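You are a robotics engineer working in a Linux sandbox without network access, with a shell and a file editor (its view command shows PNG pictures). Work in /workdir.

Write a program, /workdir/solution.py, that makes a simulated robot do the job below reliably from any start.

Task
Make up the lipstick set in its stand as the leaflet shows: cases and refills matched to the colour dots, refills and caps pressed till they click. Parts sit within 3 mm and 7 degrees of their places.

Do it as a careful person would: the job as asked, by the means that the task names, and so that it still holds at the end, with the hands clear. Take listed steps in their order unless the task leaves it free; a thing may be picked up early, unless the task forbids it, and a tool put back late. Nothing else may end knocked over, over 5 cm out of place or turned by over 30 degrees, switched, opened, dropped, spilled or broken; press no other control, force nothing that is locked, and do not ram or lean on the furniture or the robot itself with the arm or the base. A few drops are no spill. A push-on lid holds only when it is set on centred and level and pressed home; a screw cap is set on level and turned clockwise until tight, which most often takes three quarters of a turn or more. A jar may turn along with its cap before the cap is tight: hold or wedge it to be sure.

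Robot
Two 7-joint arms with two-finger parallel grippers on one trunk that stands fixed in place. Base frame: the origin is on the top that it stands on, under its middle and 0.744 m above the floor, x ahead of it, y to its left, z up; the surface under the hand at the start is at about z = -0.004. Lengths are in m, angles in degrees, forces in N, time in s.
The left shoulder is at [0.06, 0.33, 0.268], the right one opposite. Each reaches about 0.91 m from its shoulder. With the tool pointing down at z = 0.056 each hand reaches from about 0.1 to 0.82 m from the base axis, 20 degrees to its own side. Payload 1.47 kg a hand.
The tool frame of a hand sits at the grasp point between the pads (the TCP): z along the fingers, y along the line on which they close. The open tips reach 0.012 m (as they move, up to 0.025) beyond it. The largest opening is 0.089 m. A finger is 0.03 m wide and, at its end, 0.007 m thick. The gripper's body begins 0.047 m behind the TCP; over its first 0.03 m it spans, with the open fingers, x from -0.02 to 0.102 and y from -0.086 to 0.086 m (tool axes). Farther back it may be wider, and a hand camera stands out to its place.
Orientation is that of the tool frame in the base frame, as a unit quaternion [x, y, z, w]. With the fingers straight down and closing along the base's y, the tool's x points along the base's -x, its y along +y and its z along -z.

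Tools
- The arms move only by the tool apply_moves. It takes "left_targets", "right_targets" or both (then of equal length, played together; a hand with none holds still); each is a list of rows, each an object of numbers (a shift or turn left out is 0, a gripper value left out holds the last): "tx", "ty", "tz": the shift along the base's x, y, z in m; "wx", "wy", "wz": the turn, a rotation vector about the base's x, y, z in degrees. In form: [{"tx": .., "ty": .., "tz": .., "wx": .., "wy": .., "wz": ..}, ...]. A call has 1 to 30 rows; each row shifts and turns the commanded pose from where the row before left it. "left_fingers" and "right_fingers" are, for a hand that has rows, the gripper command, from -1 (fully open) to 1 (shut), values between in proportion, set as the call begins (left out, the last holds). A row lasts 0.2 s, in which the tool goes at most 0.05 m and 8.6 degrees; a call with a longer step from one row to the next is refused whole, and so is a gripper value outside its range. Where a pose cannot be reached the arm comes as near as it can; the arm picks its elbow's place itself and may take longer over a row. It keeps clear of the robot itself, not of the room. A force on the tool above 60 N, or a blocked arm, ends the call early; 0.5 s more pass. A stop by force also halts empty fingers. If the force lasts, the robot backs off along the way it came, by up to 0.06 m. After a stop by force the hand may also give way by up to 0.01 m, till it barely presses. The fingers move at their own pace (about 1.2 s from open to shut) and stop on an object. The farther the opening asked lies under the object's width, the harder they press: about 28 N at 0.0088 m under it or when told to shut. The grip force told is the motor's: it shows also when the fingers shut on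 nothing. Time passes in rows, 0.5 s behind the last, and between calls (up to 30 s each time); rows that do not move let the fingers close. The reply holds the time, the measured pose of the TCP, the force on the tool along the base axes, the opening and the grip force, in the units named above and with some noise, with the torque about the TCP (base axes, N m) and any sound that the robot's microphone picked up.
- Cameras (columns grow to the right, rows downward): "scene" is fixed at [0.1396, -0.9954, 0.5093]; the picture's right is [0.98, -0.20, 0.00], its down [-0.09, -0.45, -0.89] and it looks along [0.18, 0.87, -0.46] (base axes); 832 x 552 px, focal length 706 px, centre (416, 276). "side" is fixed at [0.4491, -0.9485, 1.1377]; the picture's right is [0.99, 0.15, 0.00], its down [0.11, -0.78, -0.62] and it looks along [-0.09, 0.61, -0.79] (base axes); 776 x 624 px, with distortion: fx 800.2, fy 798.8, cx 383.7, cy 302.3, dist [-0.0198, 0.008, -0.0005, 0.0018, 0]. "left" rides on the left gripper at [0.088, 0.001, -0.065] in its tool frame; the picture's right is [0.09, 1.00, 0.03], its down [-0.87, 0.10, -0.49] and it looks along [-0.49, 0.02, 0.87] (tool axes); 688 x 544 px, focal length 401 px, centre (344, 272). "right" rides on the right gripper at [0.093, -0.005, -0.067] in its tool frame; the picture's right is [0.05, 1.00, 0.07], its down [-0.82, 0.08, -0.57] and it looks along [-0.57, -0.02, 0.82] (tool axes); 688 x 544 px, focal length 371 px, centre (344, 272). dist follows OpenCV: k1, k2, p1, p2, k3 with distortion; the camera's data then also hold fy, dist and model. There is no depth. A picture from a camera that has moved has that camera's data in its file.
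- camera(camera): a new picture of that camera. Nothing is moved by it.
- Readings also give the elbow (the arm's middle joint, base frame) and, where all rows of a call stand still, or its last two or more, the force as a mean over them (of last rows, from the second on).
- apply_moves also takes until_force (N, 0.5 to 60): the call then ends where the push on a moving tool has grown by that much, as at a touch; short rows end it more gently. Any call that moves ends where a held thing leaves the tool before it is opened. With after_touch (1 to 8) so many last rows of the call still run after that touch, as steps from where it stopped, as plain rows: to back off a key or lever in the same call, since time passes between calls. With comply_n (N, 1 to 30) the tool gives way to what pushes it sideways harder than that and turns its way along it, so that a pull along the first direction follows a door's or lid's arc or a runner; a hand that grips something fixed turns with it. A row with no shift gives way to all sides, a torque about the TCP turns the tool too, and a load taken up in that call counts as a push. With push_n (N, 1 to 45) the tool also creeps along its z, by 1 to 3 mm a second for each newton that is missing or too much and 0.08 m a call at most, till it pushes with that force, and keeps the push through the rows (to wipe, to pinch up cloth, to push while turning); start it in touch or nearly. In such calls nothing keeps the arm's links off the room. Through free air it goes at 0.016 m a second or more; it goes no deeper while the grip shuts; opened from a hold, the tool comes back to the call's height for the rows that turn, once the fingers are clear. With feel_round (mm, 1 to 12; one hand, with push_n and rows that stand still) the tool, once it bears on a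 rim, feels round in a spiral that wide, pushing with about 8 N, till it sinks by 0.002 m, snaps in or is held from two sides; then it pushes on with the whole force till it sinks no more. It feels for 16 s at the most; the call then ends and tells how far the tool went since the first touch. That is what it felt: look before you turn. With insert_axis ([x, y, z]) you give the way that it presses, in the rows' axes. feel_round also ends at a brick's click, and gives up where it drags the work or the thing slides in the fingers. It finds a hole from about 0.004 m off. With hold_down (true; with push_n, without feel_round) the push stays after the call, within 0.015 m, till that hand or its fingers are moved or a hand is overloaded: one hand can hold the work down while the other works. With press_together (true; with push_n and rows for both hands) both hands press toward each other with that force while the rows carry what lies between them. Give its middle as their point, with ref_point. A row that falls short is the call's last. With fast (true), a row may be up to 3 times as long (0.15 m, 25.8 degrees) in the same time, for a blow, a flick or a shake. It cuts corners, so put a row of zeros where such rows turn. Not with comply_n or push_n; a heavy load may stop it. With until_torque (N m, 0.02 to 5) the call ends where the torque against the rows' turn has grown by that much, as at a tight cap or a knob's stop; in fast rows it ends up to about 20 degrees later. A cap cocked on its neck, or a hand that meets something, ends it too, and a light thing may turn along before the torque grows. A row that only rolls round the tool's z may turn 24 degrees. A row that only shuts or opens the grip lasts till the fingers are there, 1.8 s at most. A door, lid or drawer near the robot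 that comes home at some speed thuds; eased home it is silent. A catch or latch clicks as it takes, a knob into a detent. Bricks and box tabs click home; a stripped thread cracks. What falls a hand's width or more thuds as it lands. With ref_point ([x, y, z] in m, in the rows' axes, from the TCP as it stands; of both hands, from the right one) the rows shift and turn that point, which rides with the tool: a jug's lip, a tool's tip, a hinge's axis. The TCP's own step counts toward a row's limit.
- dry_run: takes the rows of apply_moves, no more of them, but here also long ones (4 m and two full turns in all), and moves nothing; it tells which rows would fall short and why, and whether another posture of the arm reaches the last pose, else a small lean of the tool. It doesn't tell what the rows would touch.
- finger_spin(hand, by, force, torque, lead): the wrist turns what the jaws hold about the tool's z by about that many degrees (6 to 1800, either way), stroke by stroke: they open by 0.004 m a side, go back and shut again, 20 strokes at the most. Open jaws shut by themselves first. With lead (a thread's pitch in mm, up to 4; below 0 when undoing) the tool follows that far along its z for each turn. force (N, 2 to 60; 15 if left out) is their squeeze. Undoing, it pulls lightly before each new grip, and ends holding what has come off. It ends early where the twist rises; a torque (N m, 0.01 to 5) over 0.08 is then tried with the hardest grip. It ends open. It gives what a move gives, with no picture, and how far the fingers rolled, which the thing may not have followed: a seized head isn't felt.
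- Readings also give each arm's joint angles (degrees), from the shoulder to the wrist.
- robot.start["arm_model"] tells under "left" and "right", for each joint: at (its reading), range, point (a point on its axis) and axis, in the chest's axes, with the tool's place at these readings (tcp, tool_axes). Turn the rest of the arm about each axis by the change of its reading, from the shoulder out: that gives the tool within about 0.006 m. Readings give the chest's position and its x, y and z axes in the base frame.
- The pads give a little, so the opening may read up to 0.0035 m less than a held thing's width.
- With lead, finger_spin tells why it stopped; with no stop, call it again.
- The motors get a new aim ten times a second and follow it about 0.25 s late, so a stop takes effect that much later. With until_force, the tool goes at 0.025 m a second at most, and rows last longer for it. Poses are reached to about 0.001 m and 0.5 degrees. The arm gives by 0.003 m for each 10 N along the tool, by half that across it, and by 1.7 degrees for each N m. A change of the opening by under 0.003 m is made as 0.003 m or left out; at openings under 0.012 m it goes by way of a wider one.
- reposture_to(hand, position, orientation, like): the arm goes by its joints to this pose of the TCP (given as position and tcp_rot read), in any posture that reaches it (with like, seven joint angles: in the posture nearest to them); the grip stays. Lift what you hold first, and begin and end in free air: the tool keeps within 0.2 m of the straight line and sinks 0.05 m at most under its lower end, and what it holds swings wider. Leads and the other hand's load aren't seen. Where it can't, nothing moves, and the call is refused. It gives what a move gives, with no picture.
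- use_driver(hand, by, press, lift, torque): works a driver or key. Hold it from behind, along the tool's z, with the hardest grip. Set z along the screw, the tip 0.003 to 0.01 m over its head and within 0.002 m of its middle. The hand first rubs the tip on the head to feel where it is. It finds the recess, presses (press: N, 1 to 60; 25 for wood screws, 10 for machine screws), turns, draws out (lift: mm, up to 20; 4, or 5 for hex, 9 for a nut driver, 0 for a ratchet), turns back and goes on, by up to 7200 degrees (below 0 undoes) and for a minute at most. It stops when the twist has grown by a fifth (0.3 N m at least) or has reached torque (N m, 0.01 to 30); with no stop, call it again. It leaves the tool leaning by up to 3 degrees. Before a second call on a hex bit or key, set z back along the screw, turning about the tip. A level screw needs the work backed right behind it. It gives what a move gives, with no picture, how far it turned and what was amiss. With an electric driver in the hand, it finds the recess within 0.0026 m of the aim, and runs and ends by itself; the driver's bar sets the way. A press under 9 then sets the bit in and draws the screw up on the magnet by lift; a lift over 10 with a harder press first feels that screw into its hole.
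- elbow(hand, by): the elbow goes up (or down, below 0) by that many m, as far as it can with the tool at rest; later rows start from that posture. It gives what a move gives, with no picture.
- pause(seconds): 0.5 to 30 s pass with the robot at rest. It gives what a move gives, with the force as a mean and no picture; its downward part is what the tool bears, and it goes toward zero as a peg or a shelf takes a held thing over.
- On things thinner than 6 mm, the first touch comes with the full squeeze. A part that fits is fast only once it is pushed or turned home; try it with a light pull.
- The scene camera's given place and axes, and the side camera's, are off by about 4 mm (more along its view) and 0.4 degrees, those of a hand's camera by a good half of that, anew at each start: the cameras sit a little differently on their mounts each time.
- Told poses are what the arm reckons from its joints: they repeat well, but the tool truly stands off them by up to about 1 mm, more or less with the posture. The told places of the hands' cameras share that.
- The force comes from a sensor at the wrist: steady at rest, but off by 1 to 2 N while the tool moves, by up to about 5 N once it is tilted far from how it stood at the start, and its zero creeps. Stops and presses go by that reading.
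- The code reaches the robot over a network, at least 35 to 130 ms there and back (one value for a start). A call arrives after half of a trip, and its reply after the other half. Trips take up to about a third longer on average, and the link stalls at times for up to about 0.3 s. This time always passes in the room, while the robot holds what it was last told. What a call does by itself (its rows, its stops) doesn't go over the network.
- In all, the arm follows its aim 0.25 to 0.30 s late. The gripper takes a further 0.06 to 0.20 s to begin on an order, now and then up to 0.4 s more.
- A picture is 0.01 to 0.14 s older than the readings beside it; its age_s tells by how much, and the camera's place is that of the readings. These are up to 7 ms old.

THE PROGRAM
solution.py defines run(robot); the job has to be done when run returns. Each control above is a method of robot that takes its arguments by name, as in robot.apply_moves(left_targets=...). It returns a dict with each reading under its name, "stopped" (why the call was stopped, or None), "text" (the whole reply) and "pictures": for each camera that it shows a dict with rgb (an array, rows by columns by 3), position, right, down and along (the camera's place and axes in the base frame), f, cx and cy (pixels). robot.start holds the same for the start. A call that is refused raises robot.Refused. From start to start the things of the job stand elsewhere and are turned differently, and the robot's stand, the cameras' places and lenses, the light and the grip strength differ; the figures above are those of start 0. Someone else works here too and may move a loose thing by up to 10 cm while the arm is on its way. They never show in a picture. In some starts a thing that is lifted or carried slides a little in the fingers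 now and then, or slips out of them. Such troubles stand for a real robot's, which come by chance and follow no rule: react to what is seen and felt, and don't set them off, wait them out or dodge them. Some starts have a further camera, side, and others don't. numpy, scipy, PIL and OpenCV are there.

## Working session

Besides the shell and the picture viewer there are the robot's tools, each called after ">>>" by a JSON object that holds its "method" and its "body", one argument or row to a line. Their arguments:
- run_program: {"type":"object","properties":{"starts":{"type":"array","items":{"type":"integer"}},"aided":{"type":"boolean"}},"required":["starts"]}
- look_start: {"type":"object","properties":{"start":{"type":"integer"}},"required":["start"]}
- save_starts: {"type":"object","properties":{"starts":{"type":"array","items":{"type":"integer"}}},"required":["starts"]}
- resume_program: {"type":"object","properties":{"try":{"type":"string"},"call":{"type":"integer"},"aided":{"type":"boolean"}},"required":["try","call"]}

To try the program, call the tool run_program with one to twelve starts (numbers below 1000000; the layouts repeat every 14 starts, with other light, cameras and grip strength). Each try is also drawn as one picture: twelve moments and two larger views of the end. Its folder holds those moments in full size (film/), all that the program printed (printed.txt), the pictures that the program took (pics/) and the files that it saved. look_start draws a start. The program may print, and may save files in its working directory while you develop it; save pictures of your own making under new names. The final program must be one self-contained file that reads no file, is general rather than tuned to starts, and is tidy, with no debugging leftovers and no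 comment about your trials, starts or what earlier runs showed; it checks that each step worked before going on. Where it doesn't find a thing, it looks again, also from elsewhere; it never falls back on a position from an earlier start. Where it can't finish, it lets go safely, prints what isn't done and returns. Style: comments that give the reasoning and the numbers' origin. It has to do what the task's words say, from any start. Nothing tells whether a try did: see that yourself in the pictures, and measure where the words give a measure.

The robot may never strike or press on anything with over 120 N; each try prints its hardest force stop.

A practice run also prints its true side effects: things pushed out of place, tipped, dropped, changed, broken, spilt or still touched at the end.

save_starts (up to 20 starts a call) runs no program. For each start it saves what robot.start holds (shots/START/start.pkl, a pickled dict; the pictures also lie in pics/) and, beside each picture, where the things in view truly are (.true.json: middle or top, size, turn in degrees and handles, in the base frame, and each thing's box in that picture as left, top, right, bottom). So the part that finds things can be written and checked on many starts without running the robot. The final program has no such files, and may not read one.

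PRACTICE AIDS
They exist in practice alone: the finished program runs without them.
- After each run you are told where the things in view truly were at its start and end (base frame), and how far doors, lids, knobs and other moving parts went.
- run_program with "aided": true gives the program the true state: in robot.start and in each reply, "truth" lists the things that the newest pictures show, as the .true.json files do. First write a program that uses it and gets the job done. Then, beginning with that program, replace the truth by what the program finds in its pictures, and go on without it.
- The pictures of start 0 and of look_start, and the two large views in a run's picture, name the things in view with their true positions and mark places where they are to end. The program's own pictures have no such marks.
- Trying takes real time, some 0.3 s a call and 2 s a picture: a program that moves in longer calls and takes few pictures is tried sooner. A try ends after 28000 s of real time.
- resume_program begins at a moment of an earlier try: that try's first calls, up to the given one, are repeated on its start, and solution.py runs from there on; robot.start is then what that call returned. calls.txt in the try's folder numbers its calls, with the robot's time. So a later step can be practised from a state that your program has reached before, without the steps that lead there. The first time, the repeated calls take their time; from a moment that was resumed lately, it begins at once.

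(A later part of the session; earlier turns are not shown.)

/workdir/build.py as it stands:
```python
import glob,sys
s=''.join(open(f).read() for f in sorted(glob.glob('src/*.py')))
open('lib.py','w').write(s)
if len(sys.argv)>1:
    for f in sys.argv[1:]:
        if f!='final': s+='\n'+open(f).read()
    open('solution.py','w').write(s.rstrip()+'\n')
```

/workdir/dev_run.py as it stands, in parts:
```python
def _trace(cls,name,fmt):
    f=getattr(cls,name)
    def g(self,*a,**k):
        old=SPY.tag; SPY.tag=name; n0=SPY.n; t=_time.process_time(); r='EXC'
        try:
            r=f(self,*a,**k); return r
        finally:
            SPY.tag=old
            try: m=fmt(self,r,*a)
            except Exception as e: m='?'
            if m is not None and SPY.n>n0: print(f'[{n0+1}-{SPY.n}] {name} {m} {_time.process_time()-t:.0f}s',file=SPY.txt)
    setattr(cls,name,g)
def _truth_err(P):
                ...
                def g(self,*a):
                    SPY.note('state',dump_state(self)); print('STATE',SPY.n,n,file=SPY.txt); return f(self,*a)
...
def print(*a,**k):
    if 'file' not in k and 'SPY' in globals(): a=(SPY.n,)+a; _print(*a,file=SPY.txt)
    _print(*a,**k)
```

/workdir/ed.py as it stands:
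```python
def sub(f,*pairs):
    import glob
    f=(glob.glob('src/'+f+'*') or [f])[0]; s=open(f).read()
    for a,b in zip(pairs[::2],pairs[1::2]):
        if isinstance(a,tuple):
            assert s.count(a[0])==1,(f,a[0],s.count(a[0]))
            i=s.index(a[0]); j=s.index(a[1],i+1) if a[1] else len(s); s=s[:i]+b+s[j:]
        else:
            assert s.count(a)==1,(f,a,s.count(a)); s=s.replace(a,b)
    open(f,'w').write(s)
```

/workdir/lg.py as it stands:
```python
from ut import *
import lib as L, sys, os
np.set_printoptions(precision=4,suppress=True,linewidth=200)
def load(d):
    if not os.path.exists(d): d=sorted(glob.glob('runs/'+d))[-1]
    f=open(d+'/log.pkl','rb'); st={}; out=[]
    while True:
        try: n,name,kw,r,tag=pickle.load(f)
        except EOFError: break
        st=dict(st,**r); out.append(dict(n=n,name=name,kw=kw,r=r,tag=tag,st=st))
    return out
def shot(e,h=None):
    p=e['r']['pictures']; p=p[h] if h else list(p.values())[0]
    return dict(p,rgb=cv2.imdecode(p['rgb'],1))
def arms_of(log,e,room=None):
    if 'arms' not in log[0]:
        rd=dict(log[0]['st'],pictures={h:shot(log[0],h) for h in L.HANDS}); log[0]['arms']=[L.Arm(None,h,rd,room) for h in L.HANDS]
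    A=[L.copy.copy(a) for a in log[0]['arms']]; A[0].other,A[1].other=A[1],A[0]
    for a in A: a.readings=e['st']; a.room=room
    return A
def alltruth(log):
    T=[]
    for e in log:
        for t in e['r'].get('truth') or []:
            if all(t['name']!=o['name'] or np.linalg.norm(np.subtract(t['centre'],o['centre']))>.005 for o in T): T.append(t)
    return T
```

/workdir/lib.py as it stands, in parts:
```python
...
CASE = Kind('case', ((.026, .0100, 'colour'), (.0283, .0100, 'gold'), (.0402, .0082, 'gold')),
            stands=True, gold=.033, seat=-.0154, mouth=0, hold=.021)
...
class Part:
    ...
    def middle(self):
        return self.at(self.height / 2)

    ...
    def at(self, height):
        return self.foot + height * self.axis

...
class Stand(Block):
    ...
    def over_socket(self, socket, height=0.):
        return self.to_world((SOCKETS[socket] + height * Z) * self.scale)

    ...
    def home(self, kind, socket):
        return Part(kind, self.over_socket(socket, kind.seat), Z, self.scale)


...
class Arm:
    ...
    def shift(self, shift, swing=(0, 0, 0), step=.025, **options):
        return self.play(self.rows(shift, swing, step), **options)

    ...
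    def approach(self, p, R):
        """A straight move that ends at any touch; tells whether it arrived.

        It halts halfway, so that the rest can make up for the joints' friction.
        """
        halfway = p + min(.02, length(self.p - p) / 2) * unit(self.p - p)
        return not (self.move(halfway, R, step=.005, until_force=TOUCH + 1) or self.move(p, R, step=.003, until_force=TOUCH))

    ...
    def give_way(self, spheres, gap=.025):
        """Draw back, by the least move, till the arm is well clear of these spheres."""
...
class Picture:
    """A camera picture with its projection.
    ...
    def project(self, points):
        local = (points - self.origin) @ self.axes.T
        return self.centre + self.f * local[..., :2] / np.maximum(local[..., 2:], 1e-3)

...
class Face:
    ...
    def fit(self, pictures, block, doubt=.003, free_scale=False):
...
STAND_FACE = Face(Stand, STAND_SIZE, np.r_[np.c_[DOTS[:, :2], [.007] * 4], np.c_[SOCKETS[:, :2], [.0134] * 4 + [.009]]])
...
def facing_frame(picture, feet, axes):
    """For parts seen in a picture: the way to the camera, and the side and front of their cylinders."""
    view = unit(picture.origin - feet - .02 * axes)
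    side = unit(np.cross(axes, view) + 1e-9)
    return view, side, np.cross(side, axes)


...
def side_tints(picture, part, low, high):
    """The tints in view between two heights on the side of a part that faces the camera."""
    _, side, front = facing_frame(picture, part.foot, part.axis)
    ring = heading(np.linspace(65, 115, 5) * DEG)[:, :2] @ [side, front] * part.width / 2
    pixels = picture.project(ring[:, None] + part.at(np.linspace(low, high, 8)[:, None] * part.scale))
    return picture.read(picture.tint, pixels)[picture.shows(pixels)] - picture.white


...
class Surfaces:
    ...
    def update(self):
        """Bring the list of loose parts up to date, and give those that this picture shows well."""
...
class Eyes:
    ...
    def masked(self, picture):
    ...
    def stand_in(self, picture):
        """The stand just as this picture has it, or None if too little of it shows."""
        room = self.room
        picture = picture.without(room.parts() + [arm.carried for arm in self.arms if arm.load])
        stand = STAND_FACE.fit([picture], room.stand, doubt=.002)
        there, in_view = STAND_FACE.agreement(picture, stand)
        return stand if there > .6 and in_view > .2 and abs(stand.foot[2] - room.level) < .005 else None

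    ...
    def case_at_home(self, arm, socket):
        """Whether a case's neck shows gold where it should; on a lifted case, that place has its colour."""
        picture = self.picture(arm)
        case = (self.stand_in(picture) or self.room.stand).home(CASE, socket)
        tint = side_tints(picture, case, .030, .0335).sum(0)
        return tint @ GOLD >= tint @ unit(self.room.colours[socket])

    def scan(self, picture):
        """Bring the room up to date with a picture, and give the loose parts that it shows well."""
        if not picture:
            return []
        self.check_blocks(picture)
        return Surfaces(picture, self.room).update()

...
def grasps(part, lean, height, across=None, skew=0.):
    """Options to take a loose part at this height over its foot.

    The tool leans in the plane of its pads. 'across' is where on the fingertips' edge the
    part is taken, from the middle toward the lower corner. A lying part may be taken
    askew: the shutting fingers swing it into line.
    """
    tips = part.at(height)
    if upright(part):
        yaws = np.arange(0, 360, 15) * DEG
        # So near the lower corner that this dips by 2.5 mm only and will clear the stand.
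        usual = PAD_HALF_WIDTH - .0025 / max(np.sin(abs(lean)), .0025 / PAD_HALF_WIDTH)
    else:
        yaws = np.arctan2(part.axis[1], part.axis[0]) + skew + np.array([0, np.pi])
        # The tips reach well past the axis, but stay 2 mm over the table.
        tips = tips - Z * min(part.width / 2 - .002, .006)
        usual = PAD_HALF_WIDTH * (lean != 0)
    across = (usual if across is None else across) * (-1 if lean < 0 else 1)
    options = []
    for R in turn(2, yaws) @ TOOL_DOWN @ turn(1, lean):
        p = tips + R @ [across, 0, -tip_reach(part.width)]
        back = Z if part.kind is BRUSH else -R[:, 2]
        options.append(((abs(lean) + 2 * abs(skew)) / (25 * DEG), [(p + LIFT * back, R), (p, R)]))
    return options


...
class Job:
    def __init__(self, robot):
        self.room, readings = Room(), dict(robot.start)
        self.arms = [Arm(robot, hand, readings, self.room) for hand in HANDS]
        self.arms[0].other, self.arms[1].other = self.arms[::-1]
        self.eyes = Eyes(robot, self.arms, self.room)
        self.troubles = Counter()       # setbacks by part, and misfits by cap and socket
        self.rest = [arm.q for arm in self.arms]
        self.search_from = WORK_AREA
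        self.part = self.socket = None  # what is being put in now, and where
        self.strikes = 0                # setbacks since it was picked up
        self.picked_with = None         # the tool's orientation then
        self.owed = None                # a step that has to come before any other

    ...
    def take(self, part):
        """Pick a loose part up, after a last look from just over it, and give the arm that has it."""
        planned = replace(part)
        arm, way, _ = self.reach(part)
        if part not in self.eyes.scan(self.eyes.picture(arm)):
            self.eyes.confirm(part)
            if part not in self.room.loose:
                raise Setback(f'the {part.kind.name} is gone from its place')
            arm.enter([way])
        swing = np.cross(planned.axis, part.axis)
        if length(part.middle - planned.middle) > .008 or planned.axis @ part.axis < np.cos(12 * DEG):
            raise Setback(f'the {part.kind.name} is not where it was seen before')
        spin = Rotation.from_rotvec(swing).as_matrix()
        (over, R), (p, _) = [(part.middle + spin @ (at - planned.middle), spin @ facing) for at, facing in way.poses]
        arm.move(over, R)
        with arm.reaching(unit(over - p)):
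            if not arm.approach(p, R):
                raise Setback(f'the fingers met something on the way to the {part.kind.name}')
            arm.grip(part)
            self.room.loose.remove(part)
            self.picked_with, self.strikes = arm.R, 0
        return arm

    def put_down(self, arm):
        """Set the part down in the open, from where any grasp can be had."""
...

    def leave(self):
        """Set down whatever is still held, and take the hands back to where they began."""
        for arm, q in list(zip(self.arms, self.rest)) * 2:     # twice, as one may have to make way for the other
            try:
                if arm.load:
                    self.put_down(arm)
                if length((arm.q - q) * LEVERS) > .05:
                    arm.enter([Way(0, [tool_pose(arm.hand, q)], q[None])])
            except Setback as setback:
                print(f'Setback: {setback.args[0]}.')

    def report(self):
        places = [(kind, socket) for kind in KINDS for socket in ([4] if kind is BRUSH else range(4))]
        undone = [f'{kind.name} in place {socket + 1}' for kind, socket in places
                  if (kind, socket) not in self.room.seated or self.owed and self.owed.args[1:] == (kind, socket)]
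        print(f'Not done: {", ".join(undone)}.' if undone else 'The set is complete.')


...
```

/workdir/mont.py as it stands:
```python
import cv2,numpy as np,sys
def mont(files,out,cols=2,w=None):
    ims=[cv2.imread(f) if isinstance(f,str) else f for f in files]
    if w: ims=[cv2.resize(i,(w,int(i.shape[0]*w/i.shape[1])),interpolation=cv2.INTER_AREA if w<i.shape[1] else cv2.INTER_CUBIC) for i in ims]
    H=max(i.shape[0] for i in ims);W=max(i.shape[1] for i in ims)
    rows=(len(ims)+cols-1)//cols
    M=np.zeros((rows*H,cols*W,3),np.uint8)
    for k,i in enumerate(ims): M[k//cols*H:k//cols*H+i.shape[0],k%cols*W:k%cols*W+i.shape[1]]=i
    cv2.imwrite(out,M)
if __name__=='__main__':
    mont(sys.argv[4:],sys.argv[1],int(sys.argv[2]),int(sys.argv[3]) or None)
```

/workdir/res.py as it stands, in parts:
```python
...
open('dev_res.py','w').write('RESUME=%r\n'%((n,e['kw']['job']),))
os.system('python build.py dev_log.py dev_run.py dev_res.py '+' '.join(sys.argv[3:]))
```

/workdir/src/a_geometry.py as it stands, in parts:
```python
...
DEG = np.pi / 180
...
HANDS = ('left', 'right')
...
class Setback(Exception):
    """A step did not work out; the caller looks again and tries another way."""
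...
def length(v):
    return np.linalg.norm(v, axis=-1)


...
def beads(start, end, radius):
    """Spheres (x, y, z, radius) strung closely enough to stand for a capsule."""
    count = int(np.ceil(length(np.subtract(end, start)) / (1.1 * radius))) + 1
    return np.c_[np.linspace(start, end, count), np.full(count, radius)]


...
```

```bash
cd /workdir; ./sl 035_start1 128 141 150; ./sl 035_start1 216 232 150; grep find_blocks runs/035_start1/log.txt
```

```text
129 camera right take
130 r [ 1.1 0.3 -0.3] -> [176.4 97. 80.8] F [-0.2, -0.2, 0.5] w 0.0284 
131 r [ -0.4 -0.4 -45.1] for=5 -> [176.6 97.1 35.9] F [-0.3, -0.3, 0.7] w 0.0284 
132 r [ -0.8 -0.6 -20.2] for=4 -> [175.8 96.7 16.5] F [-0.6, 0.0, 1.4] w 0.0284 ['stop']
133 r [ 0. 0. 64.3] -> [175.5 96.5 80.1] F [-0.2, -0.3, 0.6] w 0.0284 
[124-133] take refill [ 0.1765 0.1188 -0.005 ] EXC 1s
133 Setback: the fingers met something on the way to the refill.
134 repos r -> [301.3 -13.9 80.5] F [-0.6, -0.1, 0.5] w 0.0284 
136 camera right take
137 r [-1.5 -1.4 0.2] -> [299.5 -15.4 80.7] F [-0.3, -0.3, 0.5] w 0.0284 
138 r [ 0.2 0. -45. ] for=5 -> [299.5 -15. 36.3] F [-0.4, 0.0, 0.8] w 0.0284 
139 r [ 0.3 -0.3 -20.6] for=4 -> [300.2 -15.1 16.3] F [-0.4, 0.0, 1.0] w 0.0284 ['stop']
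140 r [ 0. 0. 64.4] -> [299.3 -14.9 80.2] F [-0.3, -0.4, 0.3] w 0.0284 
[134-140] take refill [ 0.2957 0.0067 -0.005 ] EXC 1s
140 Setback: the fingers met something on the way to the refill.
141 repos r -> [ 526.8 -275.4 357.2] F [-0.6, 0.0, 0.7] w 0.0284 
216 camera left take
217 l [ 2.5 1.6 -0.5] -> [ 317.7 -114.6 80. ] F [-0.2, 0.4, 0.1] w 0.028 
218 l [ -0.2 -0.1 -44.3] for=5 -> [ 317.1 -114.8 36.5] F [0.1, 0.0, 0.0] w 0.028 
219 l [ 0.3 0. -20.8] for=4 -> [ 317.2 -114.7 15.5] F [0.0, 0.2, 0.1] w 0.028 ['stop']
220 l [ 0. 0. 64.5] -> [ 317.2 -114.7 80.2] F [0.2, 0.0, -0.1] w 0.028 
[213-220] take refill [ 0.3029 -0.0977 -0.005 ] EXC 1s
220 Setback: the fingers met something on the way to the refill.
221 r fin=0.36 -> [574.2 41.2 355.2] F [-0.3, 0.3, 1.1] w 0.028 
222 repos l -> [434.2 169.7 221.1] F [0.2, -0.1, -0.3] w 0.028 
223 repos l -> [516.2 281.8 298.8] F [-0.1, -0.3, -0.3] w 0.028 
224 repos l -> [663.2 204.5 425.4] F [-0.1, -0.4, -0.1] w 0.028 
225 repos r -> [175.2 96.3 80.7] F [0.2, -0.2, 0.6] w 0.028 
227 camera right take
228 r [0.1 0.1 0. ] -> [175.6 96.4 80.7] F [0.1, -0.1, 0.7] w 0.028 
229 r [ -0.2 -0. -45. ] for=5 -> [176.3 97. 35.4] F [-0.1, 0.1, 0.8] w 0.028 
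230 r [ -1. -0.6 -19.7] for=4 -> [175.3 95.6 16.8] F [0.1, 0.4, 0.8] w 0.028 ['stop']
231 r [ 0. 0. 63.9] -> [174.8 96.1 80.8] F [0.2, 0.0, 0.6] w 0.028 
[221-231] take refill [ 0.1761 0.1187 -0.005 ] EXC 2s
231 Setback: the fingers met something on the way to the refill.
232 repos r -> [301. -15. 80.3] F [0.0, 0.0, 0.5] w 0.028 
2 camera right find_blocks
5 camera left find_blocks
8 camera left find_blocks
11 camera right find_blocks
13 camera right find_blocks
[1-13] find_blocks [ 0.2984  0.1657 -0.0112] -114.1 0.973 [[1.45, -0.34], [0.81, 0.6], [0.63, -0.34], [0.61, -0.9]] 3s
```

```bash
cd /workdir && cat > st <<'E'
#!/bin/bash
# one-line stats per run
for r in "$@"; do echo -n "$r: "; grep -E "\] (sink|take|draw_off|put_down|retrieve)|heard|Setback" runs/$r/log.txt | python -c "
import sys,re
o=[]
for l in sys.stdin:
    w=l.split()
    if 'Setback' in l: o.append('!'+w[0])
    elif 'heard' in l: o.append(re.search(r'heard: (\w+)',l)[1][:2]+str(round(float(re.search(r'F \[.*?, .*?, (.*?)\]',l)[1]))))
    else:
        a,b=map(int,w[0][1:-1].split('-'))
        if w[1]=='take': o.append('|'+w[2][:3])
        elif w[1]=='sink': o.append(w[4]+('*' if b>a+1 else '')+('' if w[2]=='True' else 'X'))
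        else: o.append(w[1][:4]+(str(b-a+1) if w[1]=='draw_off' and b-a>2 else ''))
print(' '.join(o))
"; done
E
chmod +x st; ./st 035_start0 035_start1 035_start2 035_start4; ./sl 035_start4 548 562
```

```text
035_start0: |cas -0.1 |cas 0.0* |cas -0.0* |cas 0.2 |ref 3.7 sn22 |ref 2.7 sn14 |ref 3.8 sn25 |ref 2.7 sn20 |cap 1.6 sn18 |cap 1.7 sn22 |cap 1.6* sn23 |cap 2.1 sn24 |bru 0.9 !647 !651
035_start1: |cas -0.0* |cas 1.0 |cas 0.8* |cas 0.6 |ref !133 |ref !140 |ref 3.2 sn22 |ref put_ |ref !220 |ref !231 |ref !238 |ref !246 |ref !254
035_start2: |cas -0.3 |cas 0.2 |cas 0.2 |cas -0.9 |ref 1.5 sn9 |ref !171 !171 !171 put_ |ref 2.2 sn6 |ref put_ |ref 1.6 sn8 |ref put_ |ref 2.0 sn5 |cap 0.5 draw 1.7* sn24 |cap -0.3* draw 1.7 sn27 |cap 1.8 sn21 |cap 1.7 sn21 |bru 0.0
035_start4: |cas 0.7 |cas 0.5 |cas 0.0 |cas 1.2 |ref sn0 2.6 |ref put_ |ref sn0 2.9 |ref put_ |ref sn-1 1.9 |ref 3.2 sn7 |cap 0.5 draw 0.0 draw 1.8 sn20 |cap 1.4 sn33 |cap 0.4 draw8 !582 draw retr 1.6 sn39 |cap put_ |cap 1.6 sn38 |bru 1.0 !740 !742
548 l [ 0. -0. -26.1] for=5 -> [322.8 -49. 119. ] F [-0.7, 0.4, -0.1] w 0.0212 
549 l [ -0.5 0.4 -19.8] for=4 -> [321.6 -48.2 100.1] F [-0.6, 0.2, 0.2] w 0.0212 
550 l [ 0. 0. -26.3] for=4 -> [322.2 -48.8 83.2] F [-0.9, 0.1, 0.6] w 0.0212 ['stop']
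[550-550] sink True dz 0.4 0s
551 l [0. 0. 4.] for=4 -> [321.7 -47.9 87.8] F [-0.6, 0.5, 0.0] w 0.0212 
552 l [-0. 0. 9.5] -> [322. -48.6 97.1] F [-0.8, 0.2, -0.3] w 0.0212 
553 camera left draw_off
554 l [ 0.2 -0.2 -9.9] for=4 -> [321.7 -48.8 86.7] F [-1.2, 0.6, -0.1] w 0.0212 
555 l [-0. -0. 9.5] -> [322. -48.8 96.6] F [-0.6, 0.3, 0.0] w 0.0212 
556 camera left draw_off
557 l [0.2 0. 0. ] -> [321.9 -48.9 96.6] F [-0.8, 0.3, 0.1] w 0.0212 
558 l [ 0. 0. -17.4] for=4 -> [322.4 -49.4 83.5] F [-0.6, 0.4, 0.7] w 0.0212 ['stop']
[551-558] draw_off left False 0s
559 l fin=0.29 -> [321.8 -48.3 82.9] F [-1.0, 0.5, 0.3] w 0.0313 
560 l [ 0. 0. 62.4] -> [321.6 -48.6 145.5] F [-0.9, 0.4, 0.4] w 0.0313 
[534-560] insert left None 2s
561 l fin=1 -> [321.6 -48.6 145.3] F [-1.0, 0.4, 0.2] w 0.0 
562 repos l -> [322.6 -48.4 167.8] F [-0.5, 0.8, 0.3] w 0.0 
```

```bash
cd /workdir && python - <<'E'
from lg import *
from mont import mont
for run in ('026_start3','026_start5','035_start0','035_start1','035_start2','035_start4'):
    log=load(run); S=[t for t in alltruth(log) if 'stand' in t['name']][0]
    s=[e for e in log if e['name']=='state'][0]['kw']
    top=s['blocks'][2][0][2]+s['blocks'][2][2][2]
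    print(run,'level',round(s['blocks'][0][0][2]*1000,1),'top',round(top*1000,1),S['foot_top_z'],S['centre'][2],'len',round(s['scale']*220,1),S['size'],[(c[2]*1000).round(1) for c in s['cams']])
for e in log:
    if e['n'] in(553,556) and e['name']=='camera':
        print([(t['name'][-4:],t['centre'],t['tilt']) for t in e['r']['truth'] if abs(t['centre'][1]+.049)<.01 and abs(t['centre'][0]-.322)<.01])
E
sed -n 75,100p src/e_picture.py
```

```text
026_start3 level -9.4 top 14.9 [-0.009, 0.016] 0.003 len 214.9 [0.215, 0.065, 0.024] [array([-1.4, -0.5,  2. ]), array([ 1.8, -3.4,  0.7])]
026_start5 level -4.3 top 19.9 [-0.002, 0.022] 0.01 len 214.6 [0.214, 0.065, 0.024] [array([-0.8,  2.9,  1.5]), array([-0.3, -1.1,  0.6])]
035_start0 level -4.8 top 19.7 [-0.004, 0.021] 0.008 len 216.3 [0.216, 0.066, 0.024] [array([-1.8,  2.7,  0.1]), array([-1.6,  0.6,  1.1])]
035_start1 level -11.2 top 13.0 [-0.009, 0.015] 0.003 len 214.0 [0.212, 0.065, 0.024] [array([ 0.5,  0. , -0.1]), array([ 0.5, -1.2,  0.2])]
035_start2 level -5.1 top 19.4 [-0.005, 0.02] 0.007 len 216.7 [0.218, 0.066, 0.025] [array([-1.5,  1. , -0.6]), array([ 0.7, -0.6, -1.2])]
035_start4 level -5.6 top 19.1 [-0.004, 0.02] 0.008 len 217.7 [0.217, 0.066, 0.025] [array([-1.3,  4. , -1.5]), array([ 2.9, -0.6, -4.1])]
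[('case', [0.322, -0.049, 0.025], 0), ('fill', [0.322, -0.049, 0.049], 0), (' cap', [0.323, -0.049, 0.07], 1)]
[('case', [0.322, -0.049, 0.025], 0), ('fill', [0.322, -0.049, 0.049], 0), (' cap', [0.323, -0.049, 0.069], 1)]
        """Colour just inside an edge less that just outside, and where that can be seen."""
        pixels = self.project(points)
        step = reach * unit(self.project(points + 1e-4 * outward) - pixels)
        change = self.read(self.log, pixels - step) - self.read(self.log, pixels + step)
        return change, self.shows(pixels - step) & self.shows(pixels + step)


def find_camera_error(picture, p, R, opening):
    """How far a hand camera sits from its told place, by where it sees its own black pads."""
    x, y, z = .0149, opening / 2 + .0003, tip_reach(opening)
    # Edges (from, to, outward) that stand against the background, short of the rounded corners.
    edges = [((.012, y, z), (-.012, y, z), -Y), ((-x, y, z - .004), (-x, y, z - .030), -Y),
             ((x, y + .002, z), (x, y + .005, z), Z), ((x, y + .0074, z - .003), (x, y + .0074, z - .011), Y)]
    points = np.vstack([np.linspace(a, b, 12) * m for a, b, _ in edges for m in MIRROR.values()])
    outward = np.vstack([np.tile(out, (12, 1)) * m for _, _, out in edges for m in MIRROR.values()])
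    along = np.vstack([np.tile(np.subtract(b, a), (12, 1)) * m for a, b, _ in edges for m in MIRROR.values()])
    square = unit(np.cross(along, points - (picture.origin - p) @ R))
    square *= np.sign((square * outward).sum(1, keepdims=True))

    def score(errors):
        world = p + (points - errors[:, None]) @ R.T
        return sum(np.tanh(-picture.step_across(world, square @ R.T, reach)[0].mean(-1)).mean(-1)
                   for reach in (1, 2, 4, 8, 16))

    return climb(score, np.zeros(3), np.full(3, .003))[0]
```

```bash
cd /workdir && cat >> lg.py <<'E'
import io
class _Un(pickle.Unpickler):
    def persistent_load(s,n): return getattr(L,n,None)
def job_at(log,e):
    """the job as it was at the last STATE before this entry, with this entry's readings"""
    s=[x for x in log if x['name']=='state' and x['n']<e['n']][-1]
    job=_Un(io.BytesIO(s['kw']['job'])).load(); job.arms[0].readings.update(e['st']); return job
def pic_at(job,e):
    a=job.arms[L.HANDS.index(e['kw']['camera'])]
    return job.eyes.masked(L.Picture(shot(e),a.R@a.camera_error,a.camera_white)),a
E
cat > t_home.py <<'E'
from lg import *
from mont import mont
ims=[]
for run in sys.argv[1:]:
    log=load(run)
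    for e in log:
        if e['name']=='camera' and e['tag']=='draw_off':
            job=job_at(log,e); pic,a=pic_at(job,e); st=job.eyes.stand_in(pic)
            k=int(np.argmin([L.length((st.over_socket(i)-a.p)[:2]) for i in range(4)]))
            case=st.home(L.CASE,k); A=lambda t:(round(np.degrees(np.arctan2(t[1],t[0]))),round(float(L.length(t)),2))
            T=[t for t in e['r'].get('truth',[]) if 'case' in t['name'] and L.length((t['centre']-case.foot)[:2])<.01]
            print(run,e['n'],k,'dot',A(job.room.colours[k]),'body',A(L.side_tints(pic,case,.019,.023).mean(0)),'neck',A(L.side_tints(pic,case,.030,.0335).mean(0)),[round((t['centre'][2]-case.middle[2])*1000) for t in T])
            im=shot(e)['rgb'][...,::-1].copy(); c=pic.project(case.at(.03)).astype(int)
            im=cv2.resize(im[c[1]-50:c[1]+50,c[0]-50:c[0]+50],None,fx=3,fy=3)
            _, side, front = L.facing_frame(pic, case.foot, case.axis)
            for h in(.019,.023,.030,.0335): cv2.circle(im,tuple(((pic.project(case.at(h*case.scale)+front*case.width/2)-c+50.5)*3).astype(int).tolist()),2,(0,255,0),-1)
            ims.append(im)
mont(ims,'o.png',4)
E
python t_home.py 035_start2 035_start4
```

```text
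035_start2 400 0 dot (-13, 1.09) body (13, 0.75) neck (66, 0.76) [-1]
035_start2 487 0 dot (-13, 1.09) body (9, 0.59) neck (67, 0.67) [0]
035_start4 395 0 dot (-3, 1.15) body (7, 0.68) neck (58, 0.63) [2]
035_start4 413 1 dot (46, 0.91) body (28, 0.59) neck (58, 0.6) [2]
035_start4 553 1 dot (46, 0.91) body (19, 0.57) neck (55, 0.61) [1]
035_start4 556 1 dot (46, 0.91) body (18, 0.57) neck (55, 0.6) [1]Traceback (most recent call last):
  File "/workdir/t_home.py", line 8, in <module>
    job=job_at(log,e); pic,a=pic_at(job,e); st=job.eyes.stand_in(pic)
  File "/workdir/lg.py", line 33, in job_at
    job=_Un(io.BytesIO(s['kw']['job'])).load(); job.arms[0].readings.update(e['st']); return job
AttributeError: 'Job' object has no attribute 'g'
```

View /workdir/o.png

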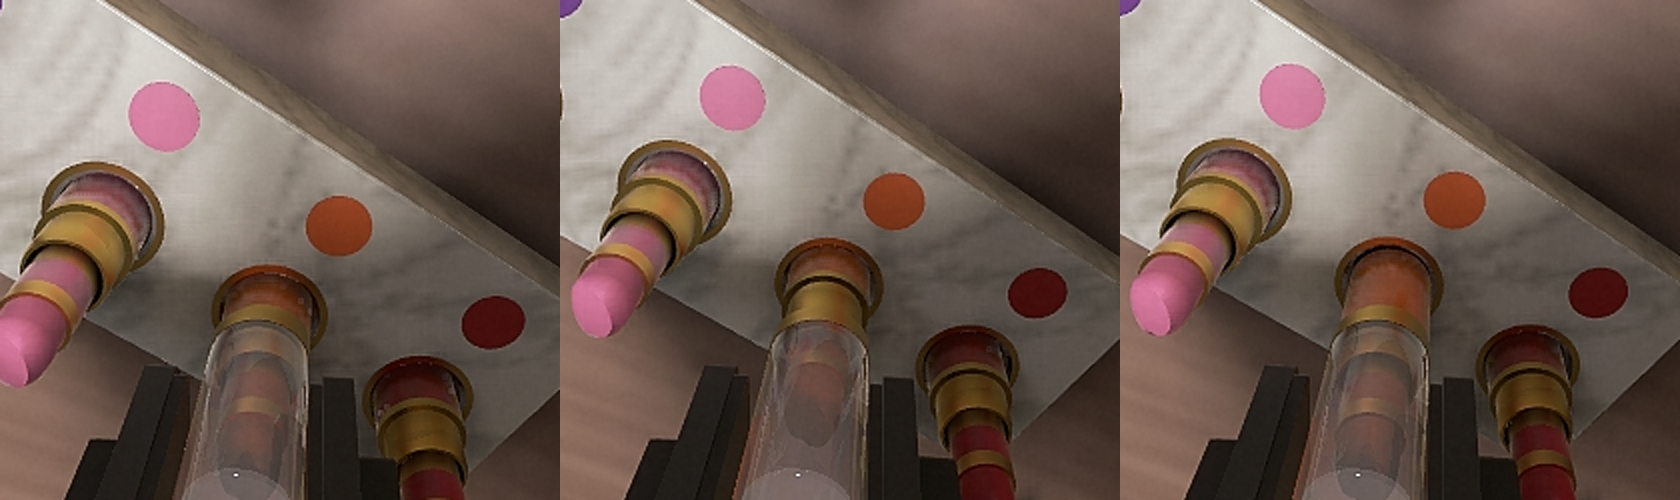

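```bash
cd /workdir && python - <<'E'
import ed
ed.sub('g_',('''        """Whether a case's neck shows gold''','    def scan('),'''        """Whether a case's gold neck shows where it should; on a lifted case, that place has the body's colour."""
        picture = self.picture(arm)
        case = (self.stand_in(picture) or self.room.stand).home(CASE, socket)
        body, neck = (complex(*side_tints(picture, case, low, low + .0035).sum(0)) for low in (.0195, .030))
        # The colour nearest to gold is orange, some 30 degrees of hue from it.
        return np.angle(neck * body.conjugate()) > 16 * DEG

'''))
ed.sub('dev_run.py',"    setattr(cls,name,g)","    g.__name__=name; setattr(cls,name,g)")
ed.sub('h_','''but stay 2 mm over the table.
        tips = tips - Z * min(part.width / 2 - .002, .006)''','''but stay 3 mm over the table.
        tips = tips - Z * min(part.width / 2 - .003, .006)''')
ed.sub('i_','''            if not arm.approach(p, R):
                raise Setback(f'the fingers met something on the way to the {part.kind.name}')
''','''            if not arm.approach(p, R):
                if length(arm.p - p) > .003:
                    raise Setback(f'the fingers met something on the way to the {part.kind.name}')
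                arm.shift(.001 * Z)     # that was the table
''',
('    def leave(self):','    def report'),'''    def leave(self):
        """Set down whatever is still held, and take the hands well clear of the stand."""
        for arm in self.arms * 2:       # the second round is for what failed in the first
            try:
                if arm.load:
                    self.put_down(arm)
                if self.room.stand:
                    arm.give_way(beads(self.room.stand.over_socket(0), self.room.stand.over_socket(4), .12))
            except Setback as setback:
                print(f'Setback: {setback.args[0]}.')

''','''        self.rest = [arm.q for arm in self.arms]
''','')
E
python build.py dev_log.py dev_run.py; python - <<'E'
from lg import *
import json
log=load('034_start5'); e=[e for e in log if e['name']=='camera'][0]
s=[x for x in log if x['name']=='state'][0]['kw']; st=L.Stand(*s['blocks'][2]); st.foot[:2]=[.324,.029]
for n in (407,418,435,442,444,450,452,458,460):
    d=json.load(open(f'runs/033_start5/pics/{n}_left.json')); d['rgb']=cv2.imread(f'runs/033_start5/pics/{n}_left.png')[...,::-1]
    pic=L.Picture(d,0,s['cams'][0][3]); S=L.STAND_FACE.fit([pic],st); case=S.home(L.CASE,1)
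    body, neck = (complex(*L.side_tints(pic, case, low, low + .0035).mean(0)) for low in (.0195, .030))
    print(n,np.angle([body,neck],deg=True).round(),np.abs([body,neck]).round(2))
E
```

```text
407 [40. 34.] [0.74 0.64]
418 [36. 66.] [0.62 0.82]
435 [37. 65.] [0.59 0.69]
442 [38. 66.] [0.64 0.79]
444 [38. 65.] [0.65 0.74]
450 [33. 65.] [0.58 0.74]
452 [34. 65.] [0.58 0.68]
458 [43. 32.] [0.79 0.6 ]
460 [41. 33.] [0.74 0.61]  File "<stdin>", line 9
    '''))
        ^
SyntaxError: unmatched ')'
```

```bash
cd /workdir && python - <<'E'
import ed
ed.sub('g_',('''        """Whether a case's neck shows gold''','    def scan('),'''        """Whether a case's gold neck shows where it should; on a lifted case, that place has the body's colour."""
        picture = self.picture(arm)
        case = (self.stand_in(picture) or self.room.stand).home(CASE, socket)
        body, neck = (complex(*side_tints(picture, case, low, low + .0035).sum(0)) for low in (.0195, .030))
        # The colour nearest to gold is orange, some 30 degrees of hue from it.
        return np.angle(neck * body.conjugate()) > 12 * DEG

''')
ed.sub('dev_run.py',"    setattr(cls,name,g)","    g.__name__=name; setattr(cls,name,g)")
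ed.sub('h_','''but stay 2 mm over the table.
        tips = tips - Z * min(part.width / 2 - .002, .006)''','''but stay 3 mm over the table.
        tips = tips - Z * min(part.width / 2 - .003, .006)''')
ed.sub('i_','''            if not arm.approach(p, R):
                raise Setback(f'the fingers met something on the way to the {part.kind.name}')
''','''            if not arm.approach(p, R):
                if length(arm.p - p) > .003:
                    raise Setback(f'the fingers met something on the way to the {part.kind.name}')
                arm.shift(.001 * Z)     # that was the table
''',
('    def leave(self):','    def report'),'''    def leave(self):
        """Set down whatever is still held, and take the hands well clear of the stand."""
        for arm in self.arms * 2:       # the second round is for what failed in the first
            try:
                if arm.load:
                    self.put_down(arm)
                if self.room.stand:
                    arm.give_way(beads(self.room.stand.over_socket(0), self.room.stand.over_socket(4), .12))
            except Setback as setback:
                print(f'Setback: {setback.args[0]}.')

''','''        self.rest = [arm.q for arm in self.arms]
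''','')
E
python build.py dev_log.py dev_run.py
```

```text
(no output)
```

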